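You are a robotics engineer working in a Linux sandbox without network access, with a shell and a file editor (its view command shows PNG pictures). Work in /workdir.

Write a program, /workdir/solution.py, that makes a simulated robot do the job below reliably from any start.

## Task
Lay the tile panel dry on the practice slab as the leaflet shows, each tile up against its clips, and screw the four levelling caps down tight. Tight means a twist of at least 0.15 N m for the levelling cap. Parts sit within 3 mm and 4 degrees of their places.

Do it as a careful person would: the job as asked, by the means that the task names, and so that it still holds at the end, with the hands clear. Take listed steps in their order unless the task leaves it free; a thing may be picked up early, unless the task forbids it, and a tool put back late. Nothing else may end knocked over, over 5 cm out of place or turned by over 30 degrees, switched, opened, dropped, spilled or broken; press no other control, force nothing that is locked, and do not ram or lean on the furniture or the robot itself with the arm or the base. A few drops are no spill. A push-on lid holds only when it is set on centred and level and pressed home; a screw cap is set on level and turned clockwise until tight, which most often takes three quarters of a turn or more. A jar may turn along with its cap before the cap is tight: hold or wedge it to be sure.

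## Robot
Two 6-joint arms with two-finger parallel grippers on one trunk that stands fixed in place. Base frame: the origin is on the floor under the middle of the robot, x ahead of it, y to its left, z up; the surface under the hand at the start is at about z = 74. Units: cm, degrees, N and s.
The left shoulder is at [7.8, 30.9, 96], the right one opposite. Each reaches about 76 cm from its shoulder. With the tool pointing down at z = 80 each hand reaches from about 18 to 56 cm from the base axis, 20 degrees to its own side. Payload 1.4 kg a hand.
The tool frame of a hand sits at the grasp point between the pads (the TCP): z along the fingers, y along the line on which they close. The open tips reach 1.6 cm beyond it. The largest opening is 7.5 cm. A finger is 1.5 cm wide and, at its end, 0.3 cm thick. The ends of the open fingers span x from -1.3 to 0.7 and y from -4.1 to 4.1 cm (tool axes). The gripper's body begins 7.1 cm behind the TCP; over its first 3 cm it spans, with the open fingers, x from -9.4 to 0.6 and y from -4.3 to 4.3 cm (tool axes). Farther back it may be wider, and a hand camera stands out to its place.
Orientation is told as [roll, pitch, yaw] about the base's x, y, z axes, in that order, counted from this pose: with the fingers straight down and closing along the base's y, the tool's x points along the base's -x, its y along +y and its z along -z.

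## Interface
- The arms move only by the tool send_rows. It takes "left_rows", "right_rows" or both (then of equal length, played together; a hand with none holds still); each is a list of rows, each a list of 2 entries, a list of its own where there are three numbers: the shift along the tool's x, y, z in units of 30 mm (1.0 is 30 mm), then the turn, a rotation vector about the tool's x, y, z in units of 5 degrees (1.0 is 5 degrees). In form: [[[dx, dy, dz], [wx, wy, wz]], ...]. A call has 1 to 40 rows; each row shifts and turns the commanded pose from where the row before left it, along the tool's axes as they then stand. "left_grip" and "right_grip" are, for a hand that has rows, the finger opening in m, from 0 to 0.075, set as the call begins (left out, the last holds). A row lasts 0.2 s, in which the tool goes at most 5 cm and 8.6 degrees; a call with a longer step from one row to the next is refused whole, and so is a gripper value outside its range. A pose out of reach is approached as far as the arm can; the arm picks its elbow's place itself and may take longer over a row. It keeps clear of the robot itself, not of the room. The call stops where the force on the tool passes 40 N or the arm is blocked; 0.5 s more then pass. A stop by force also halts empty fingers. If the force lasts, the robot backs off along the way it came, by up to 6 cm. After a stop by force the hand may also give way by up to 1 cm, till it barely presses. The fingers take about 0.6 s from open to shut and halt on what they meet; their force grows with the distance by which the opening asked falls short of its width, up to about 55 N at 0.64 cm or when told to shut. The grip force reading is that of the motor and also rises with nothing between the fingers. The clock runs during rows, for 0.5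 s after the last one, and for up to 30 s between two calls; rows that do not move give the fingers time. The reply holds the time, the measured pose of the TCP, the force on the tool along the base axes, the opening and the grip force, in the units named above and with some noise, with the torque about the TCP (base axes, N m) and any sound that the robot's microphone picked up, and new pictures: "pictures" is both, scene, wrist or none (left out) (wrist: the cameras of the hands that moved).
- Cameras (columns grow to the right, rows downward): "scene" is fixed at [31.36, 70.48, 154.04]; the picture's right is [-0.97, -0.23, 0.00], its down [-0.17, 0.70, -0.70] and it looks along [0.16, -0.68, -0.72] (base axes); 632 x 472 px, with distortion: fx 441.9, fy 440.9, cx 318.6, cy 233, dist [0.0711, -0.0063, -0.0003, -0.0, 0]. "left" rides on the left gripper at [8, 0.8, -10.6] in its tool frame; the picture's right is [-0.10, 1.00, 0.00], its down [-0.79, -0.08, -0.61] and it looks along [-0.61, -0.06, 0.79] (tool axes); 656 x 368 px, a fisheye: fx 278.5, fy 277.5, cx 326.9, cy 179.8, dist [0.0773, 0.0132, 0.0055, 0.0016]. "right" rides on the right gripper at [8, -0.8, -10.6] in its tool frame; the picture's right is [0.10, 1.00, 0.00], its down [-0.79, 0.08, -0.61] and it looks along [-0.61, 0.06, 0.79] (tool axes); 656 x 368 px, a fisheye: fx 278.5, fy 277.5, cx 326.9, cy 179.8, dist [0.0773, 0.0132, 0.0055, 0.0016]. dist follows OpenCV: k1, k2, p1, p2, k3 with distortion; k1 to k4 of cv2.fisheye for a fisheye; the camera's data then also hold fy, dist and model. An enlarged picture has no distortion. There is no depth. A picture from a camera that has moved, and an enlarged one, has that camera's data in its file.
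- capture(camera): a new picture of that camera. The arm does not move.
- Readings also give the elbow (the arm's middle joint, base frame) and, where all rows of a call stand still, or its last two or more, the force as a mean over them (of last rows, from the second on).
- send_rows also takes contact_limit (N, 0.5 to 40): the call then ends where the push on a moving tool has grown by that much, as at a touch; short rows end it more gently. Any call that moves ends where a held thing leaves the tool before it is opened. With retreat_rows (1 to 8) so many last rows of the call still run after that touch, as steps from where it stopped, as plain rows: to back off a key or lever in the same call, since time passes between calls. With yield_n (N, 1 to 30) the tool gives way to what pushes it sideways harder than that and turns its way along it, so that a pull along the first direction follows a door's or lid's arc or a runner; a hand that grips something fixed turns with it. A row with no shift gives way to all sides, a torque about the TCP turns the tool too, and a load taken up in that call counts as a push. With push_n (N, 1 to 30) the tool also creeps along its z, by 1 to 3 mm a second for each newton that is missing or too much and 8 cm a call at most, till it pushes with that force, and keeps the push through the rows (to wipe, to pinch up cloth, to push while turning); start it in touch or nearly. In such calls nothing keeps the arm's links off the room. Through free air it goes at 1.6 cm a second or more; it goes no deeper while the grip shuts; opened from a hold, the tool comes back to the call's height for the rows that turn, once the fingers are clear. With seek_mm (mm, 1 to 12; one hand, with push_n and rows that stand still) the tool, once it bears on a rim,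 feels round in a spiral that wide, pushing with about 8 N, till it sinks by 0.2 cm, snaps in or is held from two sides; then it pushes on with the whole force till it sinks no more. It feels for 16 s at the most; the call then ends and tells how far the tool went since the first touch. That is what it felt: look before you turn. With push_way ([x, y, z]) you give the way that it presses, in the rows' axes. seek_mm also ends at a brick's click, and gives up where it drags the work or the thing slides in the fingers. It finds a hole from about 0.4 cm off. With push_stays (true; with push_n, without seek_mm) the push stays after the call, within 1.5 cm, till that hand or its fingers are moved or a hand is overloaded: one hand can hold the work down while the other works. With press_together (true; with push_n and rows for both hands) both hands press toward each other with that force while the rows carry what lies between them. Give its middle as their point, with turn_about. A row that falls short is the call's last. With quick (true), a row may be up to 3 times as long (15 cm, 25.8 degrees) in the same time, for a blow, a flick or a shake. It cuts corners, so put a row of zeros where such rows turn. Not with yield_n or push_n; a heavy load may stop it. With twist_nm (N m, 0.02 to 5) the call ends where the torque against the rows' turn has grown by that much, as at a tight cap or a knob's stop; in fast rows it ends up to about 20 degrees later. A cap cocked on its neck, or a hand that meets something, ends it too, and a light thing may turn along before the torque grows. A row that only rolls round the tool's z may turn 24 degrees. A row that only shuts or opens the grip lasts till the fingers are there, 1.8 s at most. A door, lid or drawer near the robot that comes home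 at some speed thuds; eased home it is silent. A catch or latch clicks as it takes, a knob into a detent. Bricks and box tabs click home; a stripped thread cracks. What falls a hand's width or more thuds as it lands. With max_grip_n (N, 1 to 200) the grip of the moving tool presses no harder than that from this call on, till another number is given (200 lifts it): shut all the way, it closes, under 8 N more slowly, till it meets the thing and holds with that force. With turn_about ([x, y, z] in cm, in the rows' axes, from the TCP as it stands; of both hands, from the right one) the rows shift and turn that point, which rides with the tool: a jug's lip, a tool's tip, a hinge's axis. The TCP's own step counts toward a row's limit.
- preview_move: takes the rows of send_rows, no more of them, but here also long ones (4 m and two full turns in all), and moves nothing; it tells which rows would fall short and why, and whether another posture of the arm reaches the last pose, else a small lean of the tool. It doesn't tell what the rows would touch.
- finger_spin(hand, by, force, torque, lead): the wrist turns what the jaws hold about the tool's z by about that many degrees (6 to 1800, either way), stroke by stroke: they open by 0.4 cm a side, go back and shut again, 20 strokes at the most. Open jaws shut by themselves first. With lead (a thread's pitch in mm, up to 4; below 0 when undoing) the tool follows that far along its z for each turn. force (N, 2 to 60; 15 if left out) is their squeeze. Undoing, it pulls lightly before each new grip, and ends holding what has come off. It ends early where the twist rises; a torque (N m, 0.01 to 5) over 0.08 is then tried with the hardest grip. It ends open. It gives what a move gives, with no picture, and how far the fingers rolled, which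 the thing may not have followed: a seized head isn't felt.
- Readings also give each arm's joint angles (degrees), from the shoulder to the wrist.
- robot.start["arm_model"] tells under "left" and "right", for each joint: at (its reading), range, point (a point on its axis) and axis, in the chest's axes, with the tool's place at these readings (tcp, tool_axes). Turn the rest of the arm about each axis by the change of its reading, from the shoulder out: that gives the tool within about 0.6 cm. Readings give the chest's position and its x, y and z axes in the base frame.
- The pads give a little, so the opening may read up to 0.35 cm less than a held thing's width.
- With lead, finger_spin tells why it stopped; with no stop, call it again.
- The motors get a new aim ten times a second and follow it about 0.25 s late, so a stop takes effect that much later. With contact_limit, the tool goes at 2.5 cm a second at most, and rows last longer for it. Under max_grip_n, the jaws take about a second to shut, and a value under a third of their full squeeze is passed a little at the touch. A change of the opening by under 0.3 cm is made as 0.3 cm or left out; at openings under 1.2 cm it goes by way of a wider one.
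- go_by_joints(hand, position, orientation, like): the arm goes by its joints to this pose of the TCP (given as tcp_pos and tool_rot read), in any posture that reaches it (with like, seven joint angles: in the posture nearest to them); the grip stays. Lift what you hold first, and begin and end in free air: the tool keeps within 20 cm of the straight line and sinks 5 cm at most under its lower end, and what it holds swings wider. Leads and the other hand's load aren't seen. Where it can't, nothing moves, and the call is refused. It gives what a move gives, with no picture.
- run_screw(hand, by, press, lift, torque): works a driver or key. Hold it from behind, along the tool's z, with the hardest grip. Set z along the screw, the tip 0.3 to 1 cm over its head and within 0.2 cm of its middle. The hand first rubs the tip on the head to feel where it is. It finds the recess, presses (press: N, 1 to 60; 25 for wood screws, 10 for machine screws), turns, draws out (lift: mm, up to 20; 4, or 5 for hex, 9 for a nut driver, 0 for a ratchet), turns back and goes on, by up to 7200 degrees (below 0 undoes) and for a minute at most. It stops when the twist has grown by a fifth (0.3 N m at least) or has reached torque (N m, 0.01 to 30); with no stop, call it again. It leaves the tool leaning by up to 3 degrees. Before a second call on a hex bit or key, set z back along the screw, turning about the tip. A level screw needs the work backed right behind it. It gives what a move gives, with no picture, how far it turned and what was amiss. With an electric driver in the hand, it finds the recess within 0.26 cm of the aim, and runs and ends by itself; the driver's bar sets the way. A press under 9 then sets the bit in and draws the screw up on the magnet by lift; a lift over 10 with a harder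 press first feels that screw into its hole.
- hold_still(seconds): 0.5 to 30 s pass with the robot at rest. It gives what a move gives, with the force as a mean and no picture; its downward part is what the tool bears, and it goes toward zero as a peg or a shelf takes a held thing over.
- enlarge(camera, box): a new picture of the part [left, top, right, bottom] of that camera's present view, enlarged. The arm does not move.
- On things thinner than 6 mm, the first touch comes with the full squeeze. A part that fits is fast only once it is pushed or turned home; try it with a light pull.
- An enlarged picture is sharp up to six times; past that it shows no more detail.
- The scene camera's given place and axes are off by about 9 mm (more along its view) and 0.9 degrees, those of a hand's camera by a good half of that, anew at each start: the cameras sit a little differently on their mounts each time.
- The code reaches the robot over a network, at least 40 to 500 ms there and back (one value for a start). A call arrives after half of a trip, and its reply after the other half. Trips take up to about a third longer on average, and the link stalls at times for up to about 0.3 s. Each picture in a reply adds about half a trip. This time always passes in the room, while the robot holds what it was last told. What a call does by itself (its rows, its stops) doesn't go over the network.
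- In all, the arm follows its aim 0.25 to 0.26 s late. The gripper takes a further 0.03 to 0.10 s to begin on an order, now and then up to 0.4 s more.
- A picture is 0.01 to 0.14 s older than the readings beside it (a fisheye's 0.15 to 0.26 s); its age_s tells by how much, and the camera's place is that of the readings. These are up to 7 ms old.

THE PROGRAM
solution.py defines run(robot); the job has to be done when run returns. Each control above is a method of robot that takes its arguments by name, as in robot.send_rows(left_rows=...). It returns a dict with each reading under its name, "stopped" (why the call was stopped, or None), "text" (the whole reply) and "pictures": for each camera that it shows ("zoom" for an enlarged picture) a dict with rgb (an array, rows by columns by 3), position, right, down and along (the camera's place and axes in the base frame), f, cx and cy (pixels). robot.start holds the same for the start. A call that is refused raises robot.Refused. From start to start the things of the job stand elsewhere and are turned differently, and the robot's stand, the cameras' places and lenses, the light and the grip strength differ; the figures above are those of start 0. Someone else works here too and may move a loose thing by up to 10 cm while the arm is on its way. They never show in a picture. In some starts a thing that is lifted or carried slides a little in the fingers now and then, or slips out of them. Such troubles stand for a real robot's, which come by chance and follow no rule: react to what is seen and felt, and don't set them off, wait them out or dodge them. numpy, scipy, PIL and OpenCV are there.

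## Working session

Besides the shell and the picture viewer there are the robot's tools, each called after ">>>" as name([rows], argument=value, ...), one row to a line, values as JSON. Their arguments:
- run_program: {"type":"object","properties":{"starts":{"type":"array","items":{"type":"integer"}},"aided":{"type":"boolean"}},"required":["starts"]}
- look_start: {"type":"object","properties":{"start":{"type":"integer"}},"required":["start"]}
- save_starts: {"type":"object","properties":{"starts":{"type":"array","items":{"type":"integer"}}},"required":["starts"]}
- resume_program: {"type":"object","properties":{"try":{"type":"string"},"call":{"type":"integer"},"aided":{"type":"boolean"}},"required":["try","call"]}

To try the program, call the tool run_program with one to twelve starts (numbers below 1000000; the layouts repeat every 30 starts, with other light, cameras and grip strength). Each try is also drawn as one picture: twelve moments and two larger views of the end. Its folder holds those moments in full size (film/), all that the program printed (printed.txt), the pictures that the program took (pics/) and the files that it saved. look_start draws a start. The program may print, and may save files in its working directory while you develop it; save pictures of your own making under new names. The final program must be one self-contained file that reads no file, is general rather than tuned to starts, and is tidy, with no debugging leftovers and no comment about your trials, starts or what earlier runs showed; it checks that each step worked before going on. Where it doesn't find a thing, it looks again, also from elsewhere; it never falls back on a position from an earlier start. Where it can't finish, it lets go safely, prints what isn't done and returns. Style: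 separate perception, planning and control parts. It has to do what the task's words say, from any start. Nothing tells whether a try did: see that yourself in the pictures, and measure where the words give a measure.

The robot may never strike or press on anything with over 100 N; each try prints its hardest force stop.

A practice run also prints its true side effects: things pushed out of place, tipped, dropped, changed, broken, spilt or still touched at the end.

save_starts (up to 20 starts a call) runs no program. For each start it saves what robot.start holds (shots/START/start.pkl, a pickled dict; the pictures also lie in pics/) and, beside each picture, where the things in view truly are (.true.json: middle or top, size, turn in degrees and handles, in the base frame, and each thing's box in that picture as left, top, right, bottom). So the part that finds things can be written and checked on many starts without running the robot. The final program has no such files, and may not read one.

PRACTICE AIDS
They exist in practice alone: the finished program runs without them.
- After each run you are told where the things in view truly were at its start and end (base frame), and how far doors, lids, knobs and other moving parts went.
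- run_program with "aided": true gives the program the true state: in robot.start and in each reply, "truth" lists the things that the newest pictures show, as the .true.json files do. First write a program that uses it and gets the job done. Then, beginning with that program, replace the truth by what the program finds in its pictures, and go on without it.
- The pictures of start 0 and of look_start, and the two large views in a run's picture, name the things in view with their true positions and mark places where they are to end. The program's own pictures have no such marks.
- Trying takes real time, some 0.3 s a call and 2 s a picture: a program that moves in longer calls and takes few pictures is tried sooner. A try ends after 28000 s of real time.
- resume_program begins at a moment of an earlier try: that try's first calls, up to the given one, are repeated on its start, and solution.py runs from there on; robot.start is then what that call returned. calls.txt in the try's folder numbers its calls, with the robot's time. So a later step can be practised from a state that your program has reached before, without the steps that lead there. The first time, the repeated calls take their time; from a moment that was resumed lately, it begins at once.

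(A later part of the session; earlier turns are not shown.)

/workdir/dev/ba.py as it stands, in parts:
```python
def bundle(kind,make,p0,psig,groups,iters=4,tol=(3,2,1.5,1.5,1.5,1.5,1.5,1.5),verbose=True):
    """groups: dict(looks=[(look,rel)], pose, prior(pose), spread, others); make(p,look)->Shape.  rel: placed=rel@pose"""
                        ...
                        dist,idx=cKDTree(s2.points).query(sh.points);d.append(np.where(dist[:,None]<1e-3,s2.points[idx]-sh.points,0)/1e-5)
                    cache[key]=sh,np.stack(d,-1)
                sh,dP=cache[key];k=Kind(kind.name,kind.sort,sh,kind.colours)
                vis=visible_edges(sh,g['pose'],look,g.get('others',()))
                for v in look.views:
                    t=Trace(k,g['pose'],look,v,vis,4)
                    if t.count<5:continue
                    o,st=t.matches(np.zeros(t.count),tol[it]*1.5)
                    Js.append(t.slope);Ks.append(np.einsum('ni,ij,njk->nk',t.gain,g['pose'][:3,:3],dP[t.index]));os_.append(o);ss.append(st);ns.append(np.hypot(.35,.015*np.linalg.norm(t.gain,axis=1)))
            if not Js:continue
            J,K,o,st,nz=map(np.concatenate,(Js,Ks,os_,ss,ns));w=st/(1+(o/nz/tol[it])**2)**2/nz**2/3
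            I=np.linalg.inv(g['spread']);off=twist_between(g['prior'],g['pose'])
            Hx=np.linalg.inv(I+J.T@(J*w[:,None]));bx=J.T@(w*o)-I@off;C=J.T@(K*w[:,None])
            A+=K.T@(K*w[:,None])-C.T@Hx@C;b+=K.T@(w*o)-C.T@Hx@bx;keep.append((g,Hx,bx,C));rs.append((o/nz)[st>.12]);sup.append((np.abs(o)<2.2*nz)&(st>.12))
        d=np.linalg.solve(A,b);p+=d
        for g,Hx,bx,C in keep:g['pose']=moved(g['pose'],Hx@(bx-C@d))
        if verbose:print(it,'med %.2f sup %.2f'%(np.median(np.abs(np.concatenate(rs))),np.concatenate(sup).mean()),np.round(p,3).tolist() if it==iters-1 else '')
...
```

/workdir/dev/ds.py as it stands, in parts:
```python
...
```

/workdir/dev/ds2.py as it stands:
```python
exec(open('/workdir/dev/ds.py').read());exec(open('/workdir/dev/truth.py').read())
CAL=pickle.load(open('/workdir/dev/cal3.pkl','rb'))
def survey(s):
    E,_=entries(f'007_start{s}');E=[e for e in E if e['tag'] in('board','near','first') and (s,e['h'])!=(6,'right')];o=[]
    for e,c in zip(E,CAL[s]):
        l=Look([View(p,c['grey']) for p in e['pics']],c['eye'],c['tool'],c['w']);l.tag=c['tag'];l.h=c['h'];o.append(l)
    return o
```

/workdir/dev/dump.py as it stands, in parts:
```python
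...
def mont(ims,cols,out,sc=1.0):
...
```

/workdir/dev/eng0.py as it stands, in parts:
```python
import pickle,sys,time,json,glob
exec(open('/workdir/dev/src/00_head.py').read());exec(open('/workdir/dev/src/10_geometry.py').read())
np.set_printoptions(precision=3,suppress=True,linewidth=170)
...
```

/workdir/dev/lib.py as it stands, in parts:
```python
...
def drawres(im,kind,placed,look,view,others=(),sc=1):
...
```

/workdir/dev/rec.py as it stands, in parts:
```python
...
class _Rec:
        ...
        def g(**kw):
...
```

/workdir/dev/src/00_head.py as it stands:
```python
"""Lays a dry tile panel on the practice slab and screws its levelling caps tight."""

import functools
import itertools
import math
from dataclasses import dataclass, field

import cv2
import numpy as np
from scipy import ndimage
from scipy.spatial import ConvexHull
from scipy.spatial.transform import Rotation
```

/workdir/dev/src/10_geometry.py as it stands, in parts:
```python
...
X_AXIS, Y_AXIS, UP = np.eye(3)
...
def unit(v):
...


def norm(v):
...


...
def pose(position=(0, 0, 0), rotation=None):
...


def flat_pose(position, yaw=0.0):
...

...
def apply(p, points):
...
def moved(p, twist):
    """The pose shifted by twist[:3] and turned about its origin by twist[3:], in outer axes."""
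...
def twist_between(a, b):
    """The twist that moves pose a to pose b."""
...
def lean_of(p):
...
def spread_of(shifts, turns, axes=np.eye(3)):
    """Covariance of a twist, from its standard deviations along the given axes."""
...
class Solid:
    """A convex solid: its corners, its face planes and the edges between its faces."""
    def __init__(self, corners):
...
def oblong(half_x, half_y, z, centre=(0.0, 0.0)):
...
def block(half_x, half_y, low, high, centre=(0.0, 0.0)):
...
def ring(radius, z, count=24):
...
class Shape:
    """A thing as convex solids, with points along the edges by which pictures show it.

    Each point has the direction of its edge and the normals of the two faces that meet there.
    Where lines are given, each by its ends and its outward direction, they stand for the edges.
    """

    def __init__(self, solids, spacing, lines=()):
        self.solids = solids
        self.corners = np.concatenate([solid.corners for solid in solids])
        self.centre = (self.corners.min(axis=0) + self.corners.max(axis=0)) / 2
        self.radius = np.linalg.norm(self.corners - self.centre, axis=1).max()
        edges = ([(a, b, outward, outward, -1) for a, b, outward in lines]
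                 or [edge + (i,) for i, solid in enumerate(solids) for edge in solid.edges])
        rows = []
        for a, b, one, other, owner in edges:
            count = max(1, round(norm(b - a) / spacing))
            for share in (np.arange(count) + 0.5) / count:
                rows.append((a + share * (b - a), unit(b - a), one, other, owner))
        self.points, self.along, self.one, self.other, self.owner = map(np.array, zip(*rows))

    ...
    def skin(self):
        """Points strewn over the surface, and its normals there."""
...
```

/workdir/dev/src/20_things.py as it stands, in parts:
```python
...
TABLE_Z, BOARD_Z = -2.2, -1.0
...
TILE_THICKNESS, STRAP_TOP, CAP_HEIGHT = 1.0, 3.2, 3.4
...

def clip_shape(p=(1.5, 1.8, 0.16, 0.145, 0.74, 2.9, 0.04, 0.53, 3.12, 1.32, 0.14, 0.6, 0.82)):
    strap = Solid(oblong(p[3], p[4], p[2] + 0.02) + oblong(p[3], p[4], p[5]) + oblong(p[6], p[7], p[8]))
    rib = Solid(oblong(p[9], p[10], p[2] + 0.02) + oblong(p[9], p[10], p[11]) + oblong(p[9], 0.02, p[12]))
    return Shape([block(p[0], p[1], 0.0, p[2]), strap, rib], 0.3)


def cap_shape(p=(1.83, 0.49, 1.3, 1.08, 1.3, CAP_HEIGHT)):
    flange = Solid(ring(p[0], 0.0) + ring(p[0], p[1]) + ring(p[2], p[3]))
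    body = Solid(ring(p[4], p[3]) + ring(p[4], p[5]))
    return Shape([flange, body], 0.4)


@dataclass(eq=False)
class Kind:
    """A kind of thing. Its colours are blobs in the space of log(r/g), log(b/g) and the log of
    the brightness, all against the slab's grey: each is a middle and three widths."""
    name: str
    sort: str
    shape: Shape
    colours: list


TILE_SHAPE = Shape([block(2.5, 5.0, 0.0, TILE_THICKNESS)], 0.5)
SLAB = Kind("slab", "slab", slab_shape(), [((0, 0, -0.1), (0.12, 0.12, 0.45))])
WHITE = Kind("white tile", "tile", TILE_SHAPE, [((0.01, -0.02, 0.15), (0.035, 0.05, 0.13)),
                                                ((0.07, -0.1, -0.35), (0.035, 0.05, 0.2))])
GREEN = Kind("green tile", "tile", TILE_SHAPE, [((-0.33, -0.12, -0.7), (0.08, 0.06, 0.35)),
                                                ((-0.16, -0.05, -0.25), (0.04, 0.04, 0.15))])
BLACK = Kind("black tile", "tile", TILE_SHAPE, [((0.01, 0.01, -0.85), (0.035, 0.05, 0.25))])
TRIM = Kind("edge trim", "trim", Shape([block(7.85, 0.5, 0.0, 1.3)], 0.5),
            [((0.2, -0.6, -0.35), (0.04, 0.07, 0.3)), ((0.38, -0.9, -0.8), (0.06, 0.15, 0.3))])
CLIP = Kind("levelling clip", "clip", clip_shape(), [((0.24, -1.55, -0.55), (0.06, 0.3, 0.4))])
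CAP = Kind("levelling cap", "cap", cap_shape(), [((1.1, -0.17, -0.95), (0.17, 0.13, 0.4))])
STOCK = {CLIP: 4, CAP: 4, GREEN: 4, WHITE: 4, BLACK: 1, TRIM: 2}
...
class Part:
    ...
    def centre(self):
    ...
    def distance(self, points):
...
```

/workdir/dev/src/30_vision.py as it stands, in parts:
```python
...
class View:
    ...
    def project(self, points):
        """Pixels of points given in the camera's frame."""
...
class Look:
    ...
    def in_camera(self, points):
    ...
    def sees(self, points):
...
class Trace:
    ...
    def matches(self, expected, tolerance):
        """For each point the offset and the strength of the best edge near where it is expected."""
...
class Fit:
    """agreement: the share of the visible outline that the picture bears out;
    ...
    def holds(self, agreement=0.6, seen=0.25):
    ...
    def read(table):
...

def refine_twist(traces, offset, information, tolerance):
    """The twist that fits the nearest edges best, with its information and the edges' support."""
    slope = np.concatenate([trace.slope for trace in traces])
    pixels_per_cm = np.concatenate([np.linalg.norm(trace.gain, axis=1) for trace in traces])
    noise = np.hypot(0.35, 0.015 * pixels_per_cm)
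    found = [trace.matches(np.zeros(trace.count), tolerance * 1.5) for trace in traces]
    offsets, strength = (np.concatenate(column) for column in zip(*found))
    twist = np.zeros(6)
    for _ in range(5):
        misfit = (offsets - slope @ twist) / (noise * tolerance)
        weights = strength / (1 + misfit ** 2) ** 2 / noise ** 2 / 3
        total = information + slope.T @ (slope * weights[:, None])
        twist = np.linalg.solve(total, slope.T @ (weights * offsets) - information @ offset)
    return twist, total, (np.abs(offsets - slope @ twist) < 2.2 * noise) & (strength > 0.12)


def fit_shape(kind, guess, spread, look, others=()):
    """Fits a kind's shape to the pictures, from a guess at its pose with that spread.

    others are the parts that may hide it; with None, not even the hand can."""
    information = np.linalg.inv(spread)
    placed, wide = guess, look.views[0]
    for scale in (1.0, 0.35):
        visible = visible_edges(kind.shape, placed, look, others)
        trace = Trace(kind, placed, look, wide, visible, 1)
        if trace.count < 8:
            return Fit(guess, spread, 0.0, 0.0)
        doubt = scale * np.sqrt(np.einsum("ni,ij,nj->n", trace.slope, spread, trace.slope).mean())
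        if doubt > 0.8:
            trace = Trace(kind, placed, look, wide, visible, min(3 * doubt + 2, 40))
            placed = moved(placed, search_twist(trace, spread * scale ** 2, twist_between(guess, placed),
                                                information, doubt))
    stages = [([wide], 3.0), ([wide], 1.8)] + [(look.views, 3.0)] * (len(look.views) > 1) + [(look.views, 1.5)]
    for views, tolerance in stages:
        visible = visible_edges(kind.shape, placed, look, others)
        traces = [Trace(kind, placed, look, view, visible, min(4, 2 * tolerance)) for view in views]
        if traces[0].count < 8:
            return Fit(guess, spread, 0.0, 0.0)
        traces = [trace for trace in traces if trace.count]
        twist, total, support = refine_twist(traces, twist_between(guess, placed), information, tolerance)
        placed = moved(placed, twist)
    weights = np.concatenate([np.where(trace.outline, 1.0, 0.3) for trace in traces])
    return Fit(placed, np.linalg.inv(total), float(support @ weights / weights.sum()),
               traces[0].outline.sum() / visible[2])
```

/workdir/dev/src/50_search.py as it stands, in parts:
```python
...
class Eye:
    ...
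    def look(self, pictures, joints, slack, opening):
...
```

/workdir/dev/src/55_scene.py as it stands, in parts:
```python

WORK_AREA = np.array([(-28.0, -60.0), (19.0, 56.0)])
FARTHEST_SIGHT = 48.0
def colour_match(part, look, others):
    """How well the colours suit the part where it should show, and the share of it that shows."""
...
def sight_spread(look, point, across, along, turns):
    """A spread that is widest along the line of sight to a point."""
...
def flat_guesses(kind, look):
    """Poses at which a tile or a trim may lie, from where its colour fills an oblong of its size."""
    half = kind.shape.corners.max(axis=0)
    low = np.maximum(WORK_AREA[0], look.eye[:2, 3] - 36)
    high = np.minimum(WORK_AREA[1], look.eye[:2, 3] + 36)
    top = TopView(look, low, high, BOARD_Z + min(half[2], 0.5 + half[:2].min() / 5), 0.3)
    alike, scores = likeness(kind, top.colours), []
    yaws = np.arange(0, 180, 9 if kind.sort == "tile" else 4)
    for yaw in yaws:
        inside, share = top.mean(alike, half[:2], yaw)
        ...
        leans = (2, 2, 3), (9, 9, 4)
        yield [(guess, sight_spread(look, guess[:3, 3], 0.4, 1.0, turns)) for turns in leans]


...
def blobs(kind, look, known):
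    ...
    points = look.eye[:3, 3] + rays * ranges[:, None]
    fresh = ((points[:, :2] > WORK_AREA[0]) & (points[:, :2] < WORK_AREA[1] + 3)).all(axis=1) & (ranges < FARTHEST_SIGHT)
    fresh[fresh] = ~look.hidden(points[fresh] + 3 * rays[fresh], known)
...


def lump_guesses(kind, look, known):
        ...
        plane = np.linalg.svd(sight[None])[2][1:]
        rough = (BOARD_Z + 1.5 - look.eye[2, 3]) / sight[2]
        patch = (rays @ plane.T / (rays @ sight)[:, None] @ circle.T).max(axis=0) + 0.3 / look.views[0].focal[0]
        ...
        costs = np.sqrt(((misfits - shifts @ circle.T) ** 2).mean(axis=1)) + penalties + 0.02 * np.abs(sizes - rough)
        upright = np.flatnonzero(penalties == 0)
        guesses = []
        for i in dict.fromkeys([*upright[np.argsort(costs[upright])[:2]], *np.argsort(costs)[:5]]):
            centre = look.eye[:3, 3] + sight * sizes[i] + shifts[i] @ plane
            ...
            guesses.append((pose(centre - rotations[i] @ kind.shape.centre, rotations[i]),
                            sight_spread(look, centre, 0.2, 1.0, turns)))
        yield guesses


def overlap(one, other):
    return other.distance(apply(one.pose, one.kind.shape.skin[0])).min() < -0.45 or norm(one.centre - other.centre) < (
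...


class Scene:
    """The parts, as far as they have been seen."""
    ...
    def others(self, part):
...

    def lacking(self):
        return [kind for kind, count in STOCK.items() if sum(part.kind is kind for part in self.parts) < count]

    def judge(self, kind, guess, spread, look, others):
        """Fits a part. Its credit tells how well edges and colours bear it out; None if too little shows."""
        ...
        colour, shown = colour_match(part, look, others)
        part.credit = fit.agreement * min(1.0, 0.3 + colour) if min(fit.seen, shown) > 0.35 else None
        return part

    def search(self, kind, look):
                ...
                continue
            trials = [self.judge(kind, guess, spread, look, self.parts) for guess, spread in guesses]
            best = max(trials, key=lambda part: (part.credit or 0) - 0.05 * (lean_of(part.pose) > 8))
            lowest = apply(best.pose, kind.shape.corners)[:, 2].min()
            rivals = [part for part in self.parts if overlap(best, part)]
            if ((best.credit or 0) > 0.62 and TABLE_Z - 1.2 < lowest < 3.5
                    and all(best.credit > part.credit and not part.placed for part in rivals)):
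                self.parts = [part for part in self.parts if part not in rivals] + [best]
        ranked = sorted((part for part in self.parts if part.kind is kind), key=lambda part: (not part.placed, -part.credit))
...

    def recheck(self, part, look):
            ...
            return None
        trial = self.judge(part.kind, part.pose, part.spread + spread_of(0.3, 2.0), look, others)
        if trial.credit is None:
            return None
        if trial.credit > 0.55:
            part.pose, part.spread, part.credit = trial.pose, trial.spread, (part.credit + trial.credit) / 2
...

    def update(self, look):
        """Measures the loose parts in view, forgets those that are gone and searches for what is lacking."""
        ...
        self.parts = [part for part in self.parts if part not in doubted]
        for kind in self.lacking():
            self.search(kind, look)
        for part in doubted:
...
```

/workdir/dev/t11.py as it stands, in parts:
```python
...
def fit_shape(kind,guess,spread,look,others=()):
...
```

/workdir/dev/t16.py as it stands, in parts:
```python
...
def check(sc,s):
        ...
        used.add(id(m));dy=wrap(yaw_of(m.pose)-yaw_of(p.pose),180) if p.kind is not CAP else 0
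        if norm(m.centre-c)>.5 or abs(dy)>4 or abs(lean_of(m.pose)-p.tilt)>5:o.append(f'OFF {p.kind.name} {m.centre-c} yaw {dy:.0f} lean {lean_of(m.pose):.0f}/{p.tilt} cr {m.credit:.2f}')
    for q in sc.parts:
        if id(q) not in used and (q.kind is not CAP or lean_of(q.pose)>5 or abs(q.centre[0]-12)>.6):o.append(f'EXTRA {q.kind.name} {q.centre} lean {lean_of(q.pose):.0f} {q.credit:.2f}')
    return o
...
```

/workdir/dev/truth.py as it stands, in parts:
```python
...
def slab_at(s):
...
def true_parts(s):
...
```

View /workdir/dev/view/a.png

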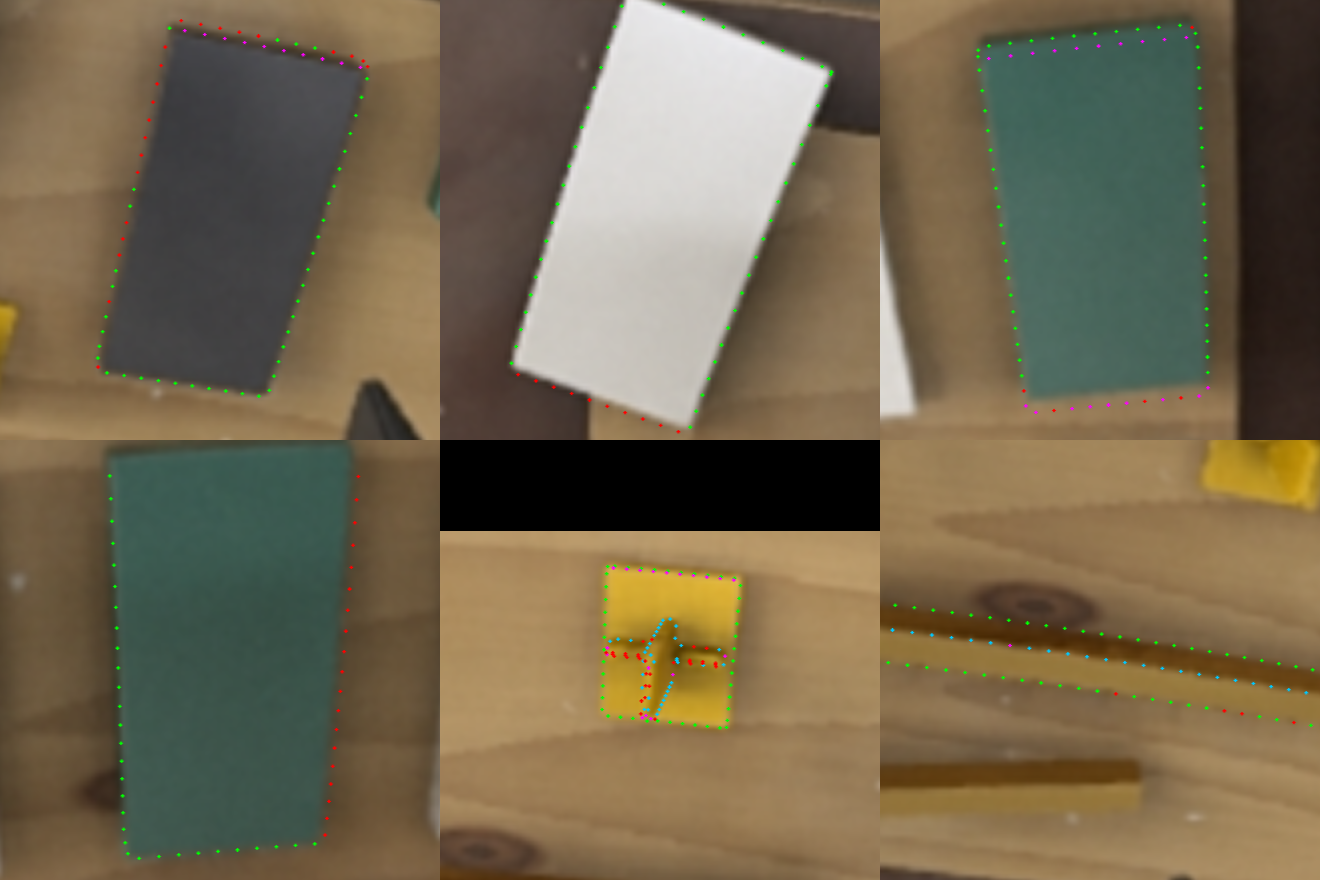

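```bash
cd /workdir/dev; python3 - <<'E'
s=open('ba.py').read()
s=s.replace("Ks.append(np.einsum('ni,ij,njk->nk',t.gain,g['pose'][:3,:3],dP[t.index]));","KK=np.einsum('ni,ij,njk->nk',t.gain,g['pose'][:3,:3],dP[t.index]);KK[:,-1]=t.outline;o=o-p[-1]*t.outline;Ks.append(KK);")
open('ba.py','w').write(s)
E
cat > t18.py <<'E'
exec(open('ds2.py').read());exec(open('ba.py').read())
G={}
for s in map(int,sys.argv[1:]):
    P=true_parts(s);L=[l for l in survey(s) if l.tag!='first']
    P+=[Part(CAP,flat_pose((12,y,-1))) for y in(35,29)]
    for p in P:
        if getattr(p,'tilt',0)>2:continue
        o=[q for q in P if q is not p];ls=[l for l in L if colour_match(p,l,o)[1]>.7 and norm(l.eye[:3,3]-p.centre)<38 and (l.h=='left')==(p.centre[1]>0)]
        if len(ls)<2:continue
        f=fit_shape(p.kind,p.pose,spread_of((.4,.4,.02),(.1,.1,2)),ls[0],o)
        if f.holds(.55,.5):G.setdefault(p.kind.name,[]).append(dict(kind=p.kind,looks=ls,pose=f.pose,prior=pose((*f.pose[:2,3],-1),p.pose[:3,:3]),spread=spread_of((.3,.3,.1),(.3,.3,3)),others=o))
print({k:len(v) for k,v in G.items()})
box=lambda p,l:Shape([block(p[0],p[1],0,p[2])],.5)
def rep(n,p):print(n,p.round(3).tolist(),'z %.2f'%np.median([g['pose'][2,3] for g in G[n]]))
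for n in('white tile','green tile','black tile'):rep(n,bundle(WHITE,box,(2.5,5,1,0),[.1,.1,.1,.5],G[n],5,verbose=False))
n='edge trim';rep(n,bundle(TRIM,box,(7.85,.5,1.3,0),[.1,.1,.1,.5],G[n],5,verbose=False))
n='levelling cap';rep(n,bundle(CAP,lambda p,l:cap_shape(tuple(p[:-1])),(1.83,.49,1.3,1.08,1.3,3.4,0),[.1]*6+[.5],G[n],6,verbose=False))
n='levelling clip';rep(n,bundle(CLIP,lambda p,l:clip_shape(tuple(p[:-1])),(1.5,1.8,.16,.145,.74,2.9,.04,.53,3.12,1.32,.14,.6,.82,0),[.1]*13+[.5],G[n],6,verbose=False))
E
(python3 t18.py 2 4 7 > /tmp/a.txt 2>&1 & python3 t18.py 8 10 11 > /tmp/b.txt 2>&1; wait); cat /tmp/a.txt /tmp/b.txt
```

```text
{'black tile': 3, 'white tile': 10, 'green tile': 9, 'levelling clip': 12, 'edge trim': 6, 'levelling cap': 8}
white tile [2.515, 4.999, 0.967, -0.291] z -0.96
green tile [2.503, 4.978, 0.966, -0.435] z -0.97
black tile [2.472, 4.968, 0.974, -0.177] z -1.01
edge trim [7.886, 0.502, 1.173, 0.034] z -0.97
levelling cap [1.888, 0.489, 1.305, 1.085, 1.327, 3.42, 0.11] z -0.98
levelling clip [1.516, 1.813, 0.06, 0.143, 0.717, 2.771, 0.031, 0.517, 2.978, 1.309, 0.145, 0.583, 0.741, -0.149] z -0.85
{'black tile': 2, 'white tile': 10, 'green tile': 7, 'levelling clip': 12, 'edge trim': 6, 'levelling cap': 9}
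white tile [2.525, 5.006, 0.933, -0.277] z -0.96
green tile [2.519, 4.998, 0.944, -0.398] z -0.95
black tile [2.453, 4.935, 1.051, -0.275] z -0.95
edge trim [7.856, 0.515, 1.172, -0.091] z -0.88
levelling cap [1.88, 0.492, 1.299, 1.072, 1.323, 3.416, 0.152] z -0.94
levelling clip [1.51, 1.798, 0.171, 0.141, 0.728, 2.8, 0.041, 0.507, 3.102, 1.311, 0.137, 0.636, 0.728, -0.113] z -0.92
```

```bash
cd /workdir/dev; python3 - <<'E'
s=open('src/20_things.py').read()
s=s.replace("p=(1.83, 0.49, 1.3, 1.08, 1.3, CAP_HEIGHT)","p=(1.87, 0.49, 1.31, 1.08, 1.32, CAP_HEIGHT)")
s=s.replace("(1.5, 1.8, 0.16, 0.145, 0.74, 2.9, 0.04, 0.53, 3.12, 1.32, 0.14, 0.6, 0.82)","(1.5, 1.8, 0.17, 0.145, 0.73, 2.86, 0.04, 0.52, 3.12, 1.31, 0.14, 0.62, 0.8)")
s=s.replace("block(7.85, 0.5, 0.0, 1.3)","block(7.86, 0.5, 0.0, 1.22)")
open('src/20_things.py','w').write(s)
s=open('src/30_vision.py').read()
i=s.index("def refine_twist");j=s.index("def fit_shape")
s=s[:i]+'''def refine_twist(kind, traces, offset, information, tolerance):
    """The twist that fits the nearest edges best, with its information and the edges' support.

    Blur and rounded edges make an outline look a little wider or narrower; that is fitted too."""
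    outline = np.concatenate([trace.outline for trace in traces])
    pixels_per_cm = np.concatenate([np.linalg.norm(trace.gain, axis=1) for trace in traces])
    slope = np.c_[np.concatenate([trace.slope for trace in traces]), outline * np.hypot(0.25, 0.012 * pixels_per_cm)]
    noise = np.hypot(0.35, 0.015 * pixels_per_cm)
    found = [trace.matches(np.zeros(trace.count), tolerance * 1.5) for trace in traces]
    offsets, strength = (np.concatenate(column) for column in zip(*found))
    prior, usual = linalg.block_diag(information, 1.0), np.r_[-offset, -1.2 if kind.sort == "tile" else 0.0]
    twist = np.r_[np.zeros(6), usual[6]]
    for _ in range(5):
        misfit = (offsets - slope @ twist) / (noise * tolerance)
        weights = strength / (1 + misfit ** 2) ** 2 / noise ** 2 / 3
        total = prior + slope.T @ (slope * weights[:, None])
        twist = np.linalg.solve(total, slope.T @ (weights * offsets) + prior @ usual)
    support = (np.abs(offsets - slope @ twist) < 2.2 * noise) & (strength > 0.12)
    weights = np.where(outline, 1.0, min(0.3, 0.2 * outline.sum() / max(1, (~outline).sum())))
    return twist[:6], np.linalg.inv(total)[:6, :6], float(support @ weights / max(weights.sum(), 1))


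'''+s[j:]
i=s.index("        twist, total, support = refine_twist")
s=s[:i]+'''        twist, narrowed, agreement = refine_twist(kind, traces, twist_between(guess, placed), information, tolerance)
        placed = moved(placed, twist)
    return Fit(placed, narrowed, agreement, traces[0].outline.sum() / visible[2])
'''
s=s.replace("its information and the edges' support","its spread and the share of edges that bear it out")
open('src/30_vision.py','w').write(s)
s=open('src/00_head.py').read().replace("import ndimage","import linalg, ndimage");open('src/00_head.py','w').write(s)
s=open('src/55_scene.py').read()
s=s.replace("""        return [kind for kind, count in STOCK.items() if sum(part.kind is kind for part in self.parts) < count]
""","""        return [kind for kind, count in STOCK.items()
                if sum(part.kind is kind and part.credit >= credit for part in self.parts) < count]
""").replace("def lacking(self):","def lacking(self, credit=0.0):")
s=s.replace("""            lowest = apply(best.pose, kind.shape.corners)[:, 2].min()
""","""            skin = apply(best.pose, kind.shape.skin[0])
            resting = TABLE_Z - 1.0 < skin[:, 2].min() < 3.5 and SLAB.shape.distance(skin).min() > -0.6
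""").replace("> 0.62 and TABLE_Z - 1.2 < lowest < 3.5\n                    and all(best.credit > part.credit and not part.placed for part in rivals)):",
"> 0.62 and resting\n                    and all(best.credit > part.credit and not part.placed for part in rivals)):")
s=s.replace("""        trial = self.judge(part.kind, part.pose, part.spread + spread_of(0.3, 2.0), look, others)
        if trial.credit is None:
            return None
        if trial.credit > 0.55:""","""        trial = self.judge(part.kind, part.pose, part.spread + spread_of(0.12, 0.7), look, others)
        if trial.credit is None:
            return None
        if trial.credit < 0.8:
            wider = self.judge(part.kind, part.pose, part.spread + spread_of(0.5, 5.0), look, others)
            trial = wider if (wider.credit or 0) > trial.credit + 0.08 else trial
        if trial.credit > 0.55:""")
s=s.replace("for kind in self.lacking():\n            self.search","for kind in self.lacking(0.78):\n            self.search")
s=s.replace("0.4, 1.0, turns","0.4, 0.8, turns").replace("0.2, 1.0, turns","0.2, 0.8, turns")
open('src/55_scene.py','w').write(s)
s=open('t16.py').read()
s=s.replace("    for p in P:\n        c=np.array(p.t['centre'])-slab_at(s)","""    def near(p,c):return min([q for q in sc.parts if q.kind is p.kind],key=lambda q:norm(q.centre-c),default=None)
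    C=[np.array(p.t['centre'])-slab_at(s) for p in P];sh=np.median([near(p,c).centre-c for p,c in zip(P,C) if near(p,c)],0)*(1,1,0)
    for p,c in zip(P,C):
        c=c+sh""").replace("abs(q.centre[0]-12)>.6","abs(q.centre[2]-.7)>.4").replace("norm(m.centre-c)>.5","norm(m.centre-c)>.45")
open('t16.py','w').write(s)
E
(python3 t16.py 0 1 2 3 4 5 > /tmp/a.txt 2>&1 & python3 t16.py 7 8 9 10 11 > /tmp/b.txt 2>&1; wait); cat /tmp/a.txt /tmp/b.txt | sed 's/levelling //g' | cut -c1-420
```

```text
0; 19; 18s; min credit 0.75; OFF black tile [ 0.24 -0.07 -0.61] yaw 0 lean 1/0 cr 0.83; OFF green tile [ 0.43  0.52 -0.87] yaw -0 lean 4/0 cr 0.89; OFF green tile [ 0.11 -0.08 -0.39] yaw -1 lean 5/0 cr 0.91; OFF green tile [ 0.31 -0.04 -0.5 ] yaw 0 lean 1/0 cr 0.93; OFF green tile [ 0.15  0.1  -0.2 ] yaw 0 lean 5/0 cr 0.84; OFF edge trim [-0.26 -0.01  0.08] yaw 1 lean 7/0 cr 0.92
1; 18; 17s; min credit 0.75; OFF white tile [ 0.13 -0.38 -0.64] yaw 1 lean 5/0 cr 0.81; OFF green tile [ 0.26 -0.05 -0.53] yaw -0 lean 2/0 cr 0.85; OFF green tile [ 0.24  0.06 -0.45] yaw 1 lean 3/0 cr 0.82
2; 19; 21s; min credit 0.77; OFF green tile [ 0.21  0.56 -0.74] yaw -1 lean 3/0 cr 0.89; OFF green tile [ 0.28 -0.09 -0.82] yaw 0 lean 2/0 cr 0.83; OFF green tile [ 0.35  0.12 -0.26] yaw -1 lean 3/0 cr 0.87; OFF green tile [ 0.03  0.04 -0.3 ] yaw 0 lean 5/0 cr 0.77
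3; 19; 18s; min credit 0.71; OFF black tile [ 0.25 -0.04 -0.39] yaw -0 lean 2/0 cr 0.78; OFF green tile [ 0.36  0.52 -0.68] yaw -1 lean 3/0 cr 0.89; OFF green tile [ 0.46 -0.09 -0.87] yaw 0 lean 2/0 cr 0.82; OFF green tile [ 0.47 -0.02 -0.19] yaw -0 lean 3/0 cr 0.91; OFF green tile [ 0.29  0.07 -0.41] yaw 0 lean 4/0 cr 0.71
4; 19; 22s; min credit 0.74; OFF green tile [ 0.34 -0.04 -0.6 ] yaw -0 lean 2/0 cr 0.87; OFF white tile [-0.   -0.01 -0.17] yaw 0 lean 5/0 cr 0.89; EXTRA cap [15.7  19.48  0.17] lean 25 0.74
5; 19; 14s; min credit 0.76; OFF green tile [ 0.42 -0.08 -0.67] yaw -1 lean 2/0 cr 0.87
7; 19; 17s; min credit 0.73; MISS white tile [-10.48  31.97  -0.5 ]; OFF green tile [ 0.34  0.53 -0.82] yaw -0 lean 3/0 cr 0.89; OFF green tile [ 0.18 -0.02 -0.53] yaw 0 lean 2/0 cr 0.90; OFF green tile [ 0.08  0.04 -0.11] yaw 1 lean 8/0 cr 0.76; OFF clip [ 0.27 -0.   -0.49] yaw 1 lean 2/0 cr 0.78; OFF cap [-0.45 -0.01  0.07] yaw 0 lean 0/0 cr 0.92; EXTRA white tile [-24.63 -25.59  -0.06] lean 0 0.82
8; 19; 18s; min credit 0.68; OFF white tile [ 0.13 -0.31 -0.37] yaw -2 lean 2/0 cr 0.80; OFF green tile [ 0.42  0.58 -0.92] yaw -0 lean 2/0 cr 0.86; OFF green tile [ 0.01 -0.03 -0.16] yaw -0 lean 9/0 cr 0.84; EXTRA cap [16.01 20.21  0.4 ] lean 27 0.74
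9; 19; 22s; min credit 0.76; OFF green tile [ 0.41  0.46 -0.66] yaw -0 lean 1/0 cr 0.91; EXTRA cap [16.13 23.09  1.74] lean 34 0.76
10; 19; 18s; min credit 0.77; OFF black tile [ 0.   -0.06 -0.73] yaw 1 lean 5/0 cr 0.82; MISS white tile [-14.69 -41.47  -0.5 ]; OFF green tile [ 0.23  0.47 -0.65] yaw -0 lean 2/0 cr 0.89; OFF green tile [ 0.41 -0.09 -1.01] yaw 0 lean 2/0 cr 0.84; OFF edge trim [-0.19 -0.13 -0.12] yaw 1 lean 5/0 cr 0.93; EXTRA cap [15.88 19.66  0.21] lean 23 0.80; EXTRA white tile [-24.64 -27.23   0.03] lean 6 0.88
11; 19; 22s; min credit 0.62; OFF black tile [-0.01  0.02 -0.05] yaw -1 lean 6/0 cr 0.78; OFF green tile [ 0.43  0.52 -0.79] yaw -1 lean 3/0 cr 0.90; MISS clip [ -4.98 -43.64   0.6 ]; EXTRA clip [ -0.88 -23.31  -1.16] lean 16 0.62
```

```bash
cd /workdir/dev; cat > t17.py <<'E'
exec(open('ds2.py').read())
ims=[]
def crop(l,kind,T,o=(),sc=4,vi=0,half=170):
    v=l.views[vi];t=img(v,sc);drawres(t,kind,T,l,v,o,sc);im=cv2.copyMakeBorder(t,400,400,400,400,0)
    c=(v.project(l.in_camera(apply(T,kind.shape.centre)))*sc).astype(int)+400;return im[c[1]-half:c[1]+half,c[0]-half:c[0]+half]
if __name__=='__main__':
  s=10;P=true_parts(s);L=[l for l in survey(s) if l.tag=='board']
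  p=[p for p in P if p.kind is GREEN and p.centre[1]>38][0];o=[q for q in P if q is not p]
  for l in L[:4]:
    f2=fit_shape(p.kind,p.pose,sight_spread(l,p.centre,.4,.8,2),l,o);print(f2.agreement,f2.seen,twist_between(p.pose,f2.pose),np.sqrt(np.diag(f2.spread)))
    if f2.seen>.2:ims.append(crop(l,p.kind,f2.pose,o,3))
  for l in L[4:]:
    T=flat_pose((-24.64,-27.23,-.5),0)
    if l.sees(T[None,:3,3])[0]:ims.append(crop(l,WHITE,T,(),2))
  L=[l for l in survey(11) if l.tag=='board'];T=flat_pose((-5,-43.6,-1),-59)
  for l in L[4:]:
    if l.sees(T[None,:3,3])[0]:ims.append(crop(l,CLIP,T,(),5))
  L=[l for l in survey(9) if l.tag=='board'];T=flat_pose((16,23,-2))
  for l in L[:4]:
    if l.sees(T[None,:3,3])[0]:ims.append(crop(l,CAP,T,(),5))
  mont(ims,4,'a.png')
E
python3 t17.py
```

```text
0.9638554216867469 0.25 [-0.    0.16 -0.15 -0.15  0.03 -0.16] [0.12 0.24 0.46 1.85 1.91 0.86]
0.0 0.0 [0. 0. 0. 0. 0. 0.] [0.4  0.4  0.89 2.   2.   2.  ]
0.8507462686567164 1.0 [ 0.19  0.04 -0.15  0.94  3.06  0.64] [0.13 0.03 0.28 1.29 0.87 0.29]
0.9021739130434784 1.0 [ 0.52  0.56 -0.8  -1.6  -1.03 -0.49] [0.13 0.12 0.26 0.94 0.94 0.46]
```

View /workdir/dev/view/a.png

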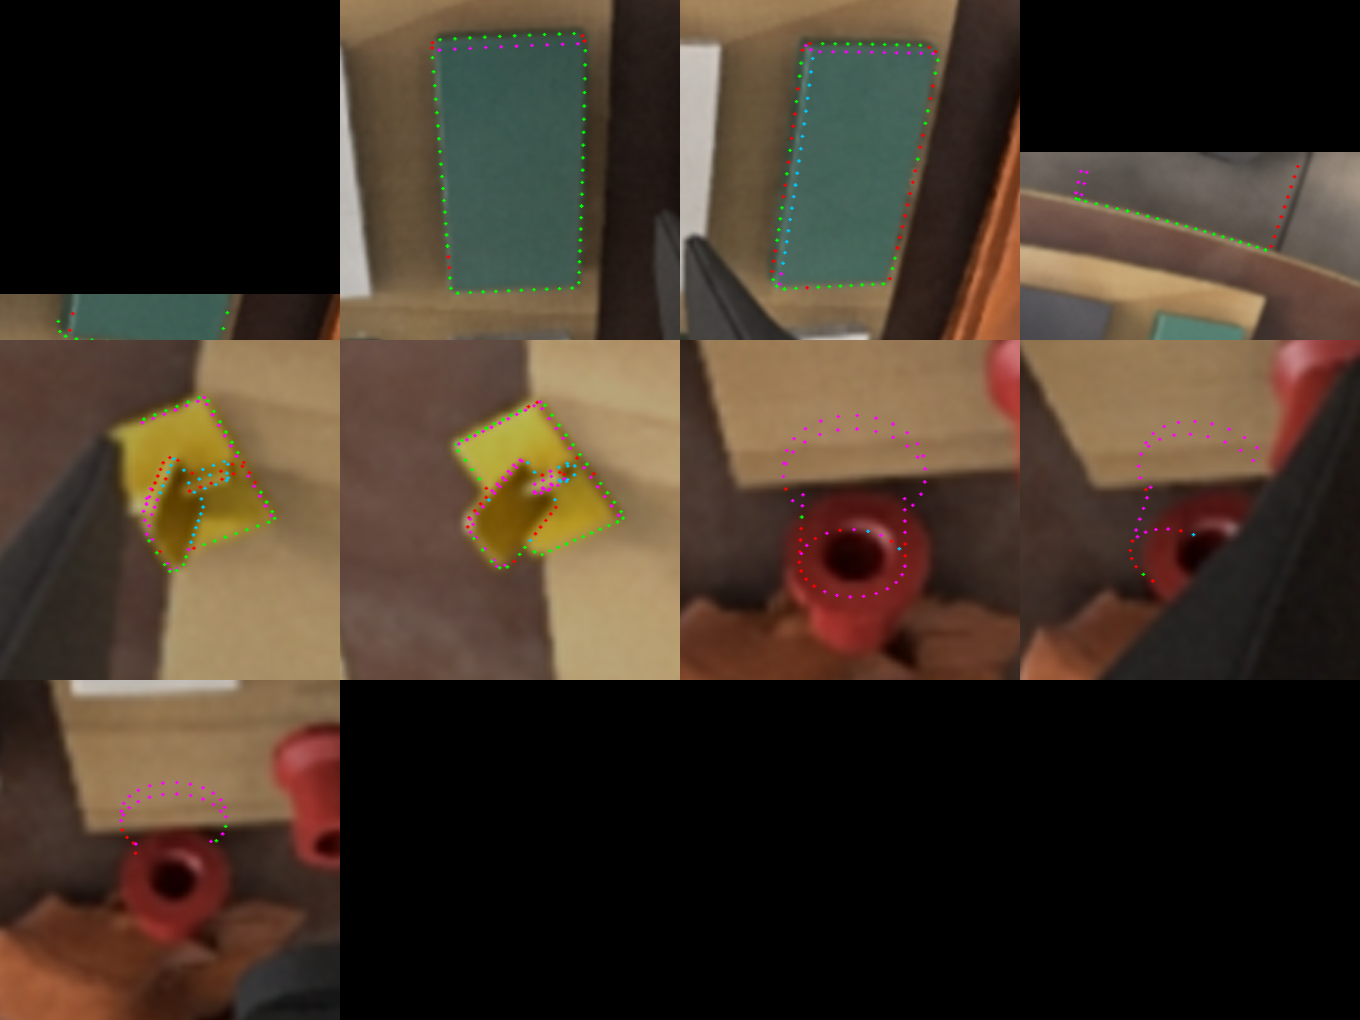

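```bash
cd /workdir/dev; python3 - <<'E'
s=open('src/10_geometry.py').read()
s=s.replace("def __init__(self, solids, spacing, lines=()):","def __init__(self, solids, spacing, lines=(), marks=()):")
s=s.replace("for edge in solid.edges])\n","for edge in solid.edges] + list(marks))\n")
s=s.replace("they stand for the edges.\n","they stand for the edges.\n    Marks are further edges, such as the rim of a hole, each with the number of its solid.\n")
open('src/10_geometry.py','w').write(s)
s=open('src/20_things.py').read()
i=s.index("def cap_shape");j=s.index("@dataclass")
s=s[:i]+'''def bore(radius, z, facing, solid):
    corners = np.array(ring(radius, z, 12))
    return [(a, b, facing, unit(facing - 0.8 * unit((a + b) * (1, 1, 0))), solid)
            for a, b in zip(corners, np.roll(corners, -1, axis=0))]


def cap_shape(p=(1.87, 0.49, 1.31, 1.08, 1.32, CAP_HEIGHT, 0.78, 0.8, 0.35)):
    flange = Solid(ring(p[0], 0.0) + ring(p[0], p[1]) + ring(p[2], p[3]))
    body = Solid(ring(p[4], p[3]) + ring(p[4], p[5]))
    return Shape([flange, body], 0.4, marks=bore(p[6], p[5], UP, 1) + bore(p[7], p[8], -UP, 0))


def tile_shape(p=(2.5, 5.0, 1.0, 0.1, 0.1)):
    return Shape([Solid(oblong(p[0] - p[4], p[1] - p[4], 0.0) + oblong(p[0], p[1], p[4])
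                        + oblong(p[0], p[1], p[2] - p[3]) + oblong(p[0] - p[3], p[1] - p[3], p[2]))], 0.5)


'''+s[j:]
s=s.replace("TILE_SHAPE = Shape([block(2.5, 5.0, 0.0, TILE_THICKNESS)], 0.5)","TILE_SHAPE = tile_shape()")
s=s.replace("[((0.24, -1.55, -0.55), (0.06, 0.3, 0.4))]","[((0.24, -1.55, -0.55), (0.06, 0.3, 0.4)),\n                                                    ((0.1, -0.95, -0.15), (0.05, 0.15, 0.25))]")
s=s.replace("[((1.1, -0.17, -0.95), (0.17, 0.13, 0.4))]","[((1.1, -0.17, -0.95), (0.17, 0.13, 0.4)),\n                                                ((1.0, -0.1, -1.9), (0.17, 0.13, 0.3))]")
open('src/20_things.py','w').write(s)
s=open('t18.py').read()
s=s.replace("rep(n,bundle(WHITE,box,(2.5,5,1,0),[.1,.1,.1,.5],G[n],5,verbose=False))","rep(n,bundle(WHITE,lambda p,l:tile_shape(tuple(p[:-1])),(2.5,5,1,.1,.1,0),[.003,.003,.003,.04,.04,.5],G[n],5,verbose=False))")
s=s.replace("(1.83,.49,1.3,1.08,1.3,3.4,0),[.1]*6","(1.87,.49,1.3,1.08,1.3,3.4,.78,.8,.35,0),[.1]*9")
s='\n'.join(l for l in s.split('\n') if not l.startswith("n='levelling clip") and not l.startswith("n='edge"))
open('t18.py','w').write(s)
E
(python3 t18.py 2 4 7 > /tmp/a.txt 2>&1 & python3 t18.py 8 10 11 > /tmp/b.txt 2>&1; wait); cat /tmp/a.txt /tmp/b.txt
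```

```text
{'black tile': 3, 'white tile': 12, 'green tile': 11, 'levelling clip': 12, 'edge trim': 6, 'levelling cap': 8}
white tile [2.501, 4.999, 1.0, 0.002, 0.125, -0.145] z -1.02
green tile [2.503, 4.997, 1.0, 0.122, 0.254, -0.674] z -0.92
black tile [2.5, 5.0, 1.0, 0.096, 0.095, -0.261] z -1.00
levelling cap [1.889, 0.49, 1.304, 1.074, 1.328, 3.417, 0.768, 0.8, 0.35, 0.105] z -0.98
{'black tile': 3, 'white tile': 12, 'green tile': 11, 'levelling clip': 12, 'edge trim': 6, 'levelling cap': 9}
white tile [2.502, 4.998, 0.999, -0.005, 0.133, -0.104] z -1.03
green tile [2.502, 4.998, 1.0, 0.115, 0.249, -0.807] z -0.93
black tile [2.5, 5.0, 1.0, 0.083, 0.098, -0.477] z -0.97
levelling cap [1.882, 0.494, 1.296, 1.074, 1.325, 3.413, 0.76, 0.8, 0.35, 0.132] z -0.94
```

```bash
cd /workdir/dev; python3 - <<'E'
s=open('src/20_things.py').read()
s=s.replace("p=(2.5, 5.0, 1.0, 0.1, 0.1)","p=(2.5, 5.0, 1.0, 0.08, 0.13)").replace("p=(1.87, 0.49, 1.31, 1.08, 1.32, CAP_HEIGHT, 0.78","p=(1.88, 0.49, 1.31, 1.08, 1.32, CAP_HEIGHT, 0.77")
s=s.replace("    colours: list\n","    colours: list\n    growth: float = 0.0\n")
s=s.replace("each is a middle and three widths.\"\"\"","each is a middle and three widths.\n    growth tells by how many pixels its outline usually looks too wide.\"\"\"")
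s=s.replace("(0.04, 0.04, 0.15))])","(0.04, 0.04, 0.15))], -0.8)").replace("(0.035, 0.05, 0.25))])","(0.035, 0.05, 0.25))], -0.35)")
open('src/20_things.py','w').write(s)
s=open('src/30_vision.py').read()
s=s.replace('np.r_[-offset, -1.2 if kind.sort == "tile" else 0.0]','np.r_[-offset, kind.growth / 0.33]').replace("np.hypot(0.25, 0.012 * pixels_per_cm)","np.hypot(0.3, 0.012 * pixels_per_cm)")
open('src/30_vision.py','w').write(s)
s=open('src/55_scene.py').read()
s=s.replace("(-28.0, -60.0)","(-25.0, -60.0)")
s=s.replace("""    def judge(self, kind, guess, spread, look, others):""","""    @staticmethod
    def judge(kind, guess, spread, look, others, least_shown=0.35):""").replace("min(fit.seen, shown) > 0.35","min(fit.seen, shown) > least_shown")
i=s.index("            trials = [self.judge");j=s.index("                self.parts = [part for part in self.parts if part not in rivals]")
s=s[:i]+"""            trials = [self.judge(kind, guess, spread, look, self.parts, 0.55) for guess, spread in guesses]
            best = max(trials, key=lambda part: (part.credit or 0) - unrest(part))
            rivals = [part for part in self.parts if overlap(best, part)]
            if (best.credit or 0) - unrest(best) > 0.55 and all(best.credit > part.credit and not part.placed
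                                                                for part in rivals):
"""+s[j:]
s=s.replace("def overlap(one, other):",'''def unrest(part):
    """A penalty for a pose in which a part can hardly be at rest."""
    skin = apply(part.pose, part.kind.shape.skin[0])
    lowest, leaning = apply(part.pose, part.kind.shape.corners)[:, 2].min(), lean_of(part.pose) > 8
    if SLAB.shape.distance(skin * (1, 1, 0)).min() <= 0:
        gap = max(-SLAB.shape.distance(skin).min(), lowest - 1.5, 0.0)
    else:
        levels = (TABLE_Z,) if 8 < lean_of(part.pose) < 50 else (TABLE_Z, BOARD_Z)
        gap = min(abs(lowest - level) for level in levels)
    return 0.04 * leaning + 0.25 * max(0.0, gap - 0.3) ** 2


def overlap(one, other):''')
s=s.replace("(WORK_AREA[1] + 3)","WORK_AREA[1]").replace("WORK_AREA[1] + 3","WORK_AREA[1] + 5")
s=s.replace("rough = (BOARD_Z + 1.5 - look.eye[2, 3])","rough = (BOARD_Z + 1.0 - look.eye[2, 3])")
s=s.replace("*np.argsort(costs)[:5]]","*np.argsort(costs)[:4], *lying[np.argsort(costs[lying])[:2]]]")
s=s.replace("upright = np.flatnonzero(penalties == 0)","upright, lying = np.flatnonzero(penalties == 0), np.flatnonzero(rotations[:, 2, 2] < 0.1)")
open('src/55_scene.py','w').write(s)
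s=open('t16.py').read()
s=s.replace("abs(lean_of(m.pose)-p.tilt)>5","abs(lean_of(m.pose)-p.tilt)>6").replace("norm(m.centre-c)>.45","norm(m.centre-c)>.55")
open('t16.py','w').write(s)
E
(python3 t16.py 0 1 2 3 4 5 > /tmp/a.txt 2>&1 & python3 t16.py 7 8 9 10 11 6 > /tmp/b.txt 2>&1; wait); cat /tmp/a.txt /tmp/b.txt | sed 's/levelling //g' | cut -c1-320
```

```text
0; 19; 31s; min credit 0.66; OFF edge trim [-0.18 -0.04  0.08] yaw 1 lean 8/0 cr 0.93
1; 18; 25s; min credit 0.70
2; 19; 23s; min credit 0.65
3; 19; 23s; min credit 0.71
4; 19; 27s; min credit 0.67; EXTRA cap [15.71 19.46  0.18] lean 25 0.67
5; 19; 23s; min credit 0.70; OFF black tile [ 0.22 -0.13 -0.54] yaw 0 lean 3/0 cr 0.71
7; 19; 30s; min credit 0.66; OFF clip [ 0.36  0.06 -0.51] yaw -0 lean 1/0 cr 0.75
8; 19; 24s; min credit 0.60; MISS white tile [-12.68 -39.43  -0.5 ]; EXTRA cap [16.03 20.18  0.4 ] lean 25 0.71; EXTRA white tile [-24.74  -5.95  -0.54] lean 0 0.60
9; 19; 24s; min credit 0.70; OFF black tile [ 0.4  -0.24 -0.78] yaw 0 lean 3/0 cr 0.77; EXTRA cap [18.   22.91  0.37] lean 102 0.83
10; 19; 27s; min credit 0.60; OFF clip [ 0.5   0.01 -0.61] yaw 0 lean 2/0 cr 0.87; EXTRA cap [15.84 19.68  0.25] lean 23 0.76
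11; 19; 25s; min credit 0.60
6; 11; 10s; min credit 0.70; MISS black tile [-10.64 -31.97  -0.5 ]; MISS white tile [-15.44 -43.67  -0.5 ]; MISS green tile [-10.64 -23.97  -0.5 ]; MISS clip [ -0.44 -23.27   0.6 ]; MISS clip [ -0.44 -29.07   0.6 ]; MISS clip [ -0.44 -34.87   0.6 ]; MISS clip [ -0.44 -40.67   0.6 ]; MISS edge trim [  6.56 -31.97  -0.3
```

```bash
cd /workdir/dev; cat > t19.py <<'E'
exec(open('t17.py').read().split('if __name__')[0])
for s,i in((1,0),(1,1),(8,6),(8,7)):
    L=[l for l in survey(s) if l.tag=='board'];l=L[i];sc=Scene();sc.update(l);im=img(l.views[0])
    for p in sc.parts:
        drawres(im,p.kind,p.pose,l,l.views[0],sc.others(p));c=l.views[0].project(l.in_camera(p.centre)).astype(int);cv2.putText(im,'%.2f'%p.credit,tuple(c),0,.4,(255,255,0))
    ims.append(im)
mont(ims,2,'a.png')
E
python3 t19.py
```

```text
(no output)
```

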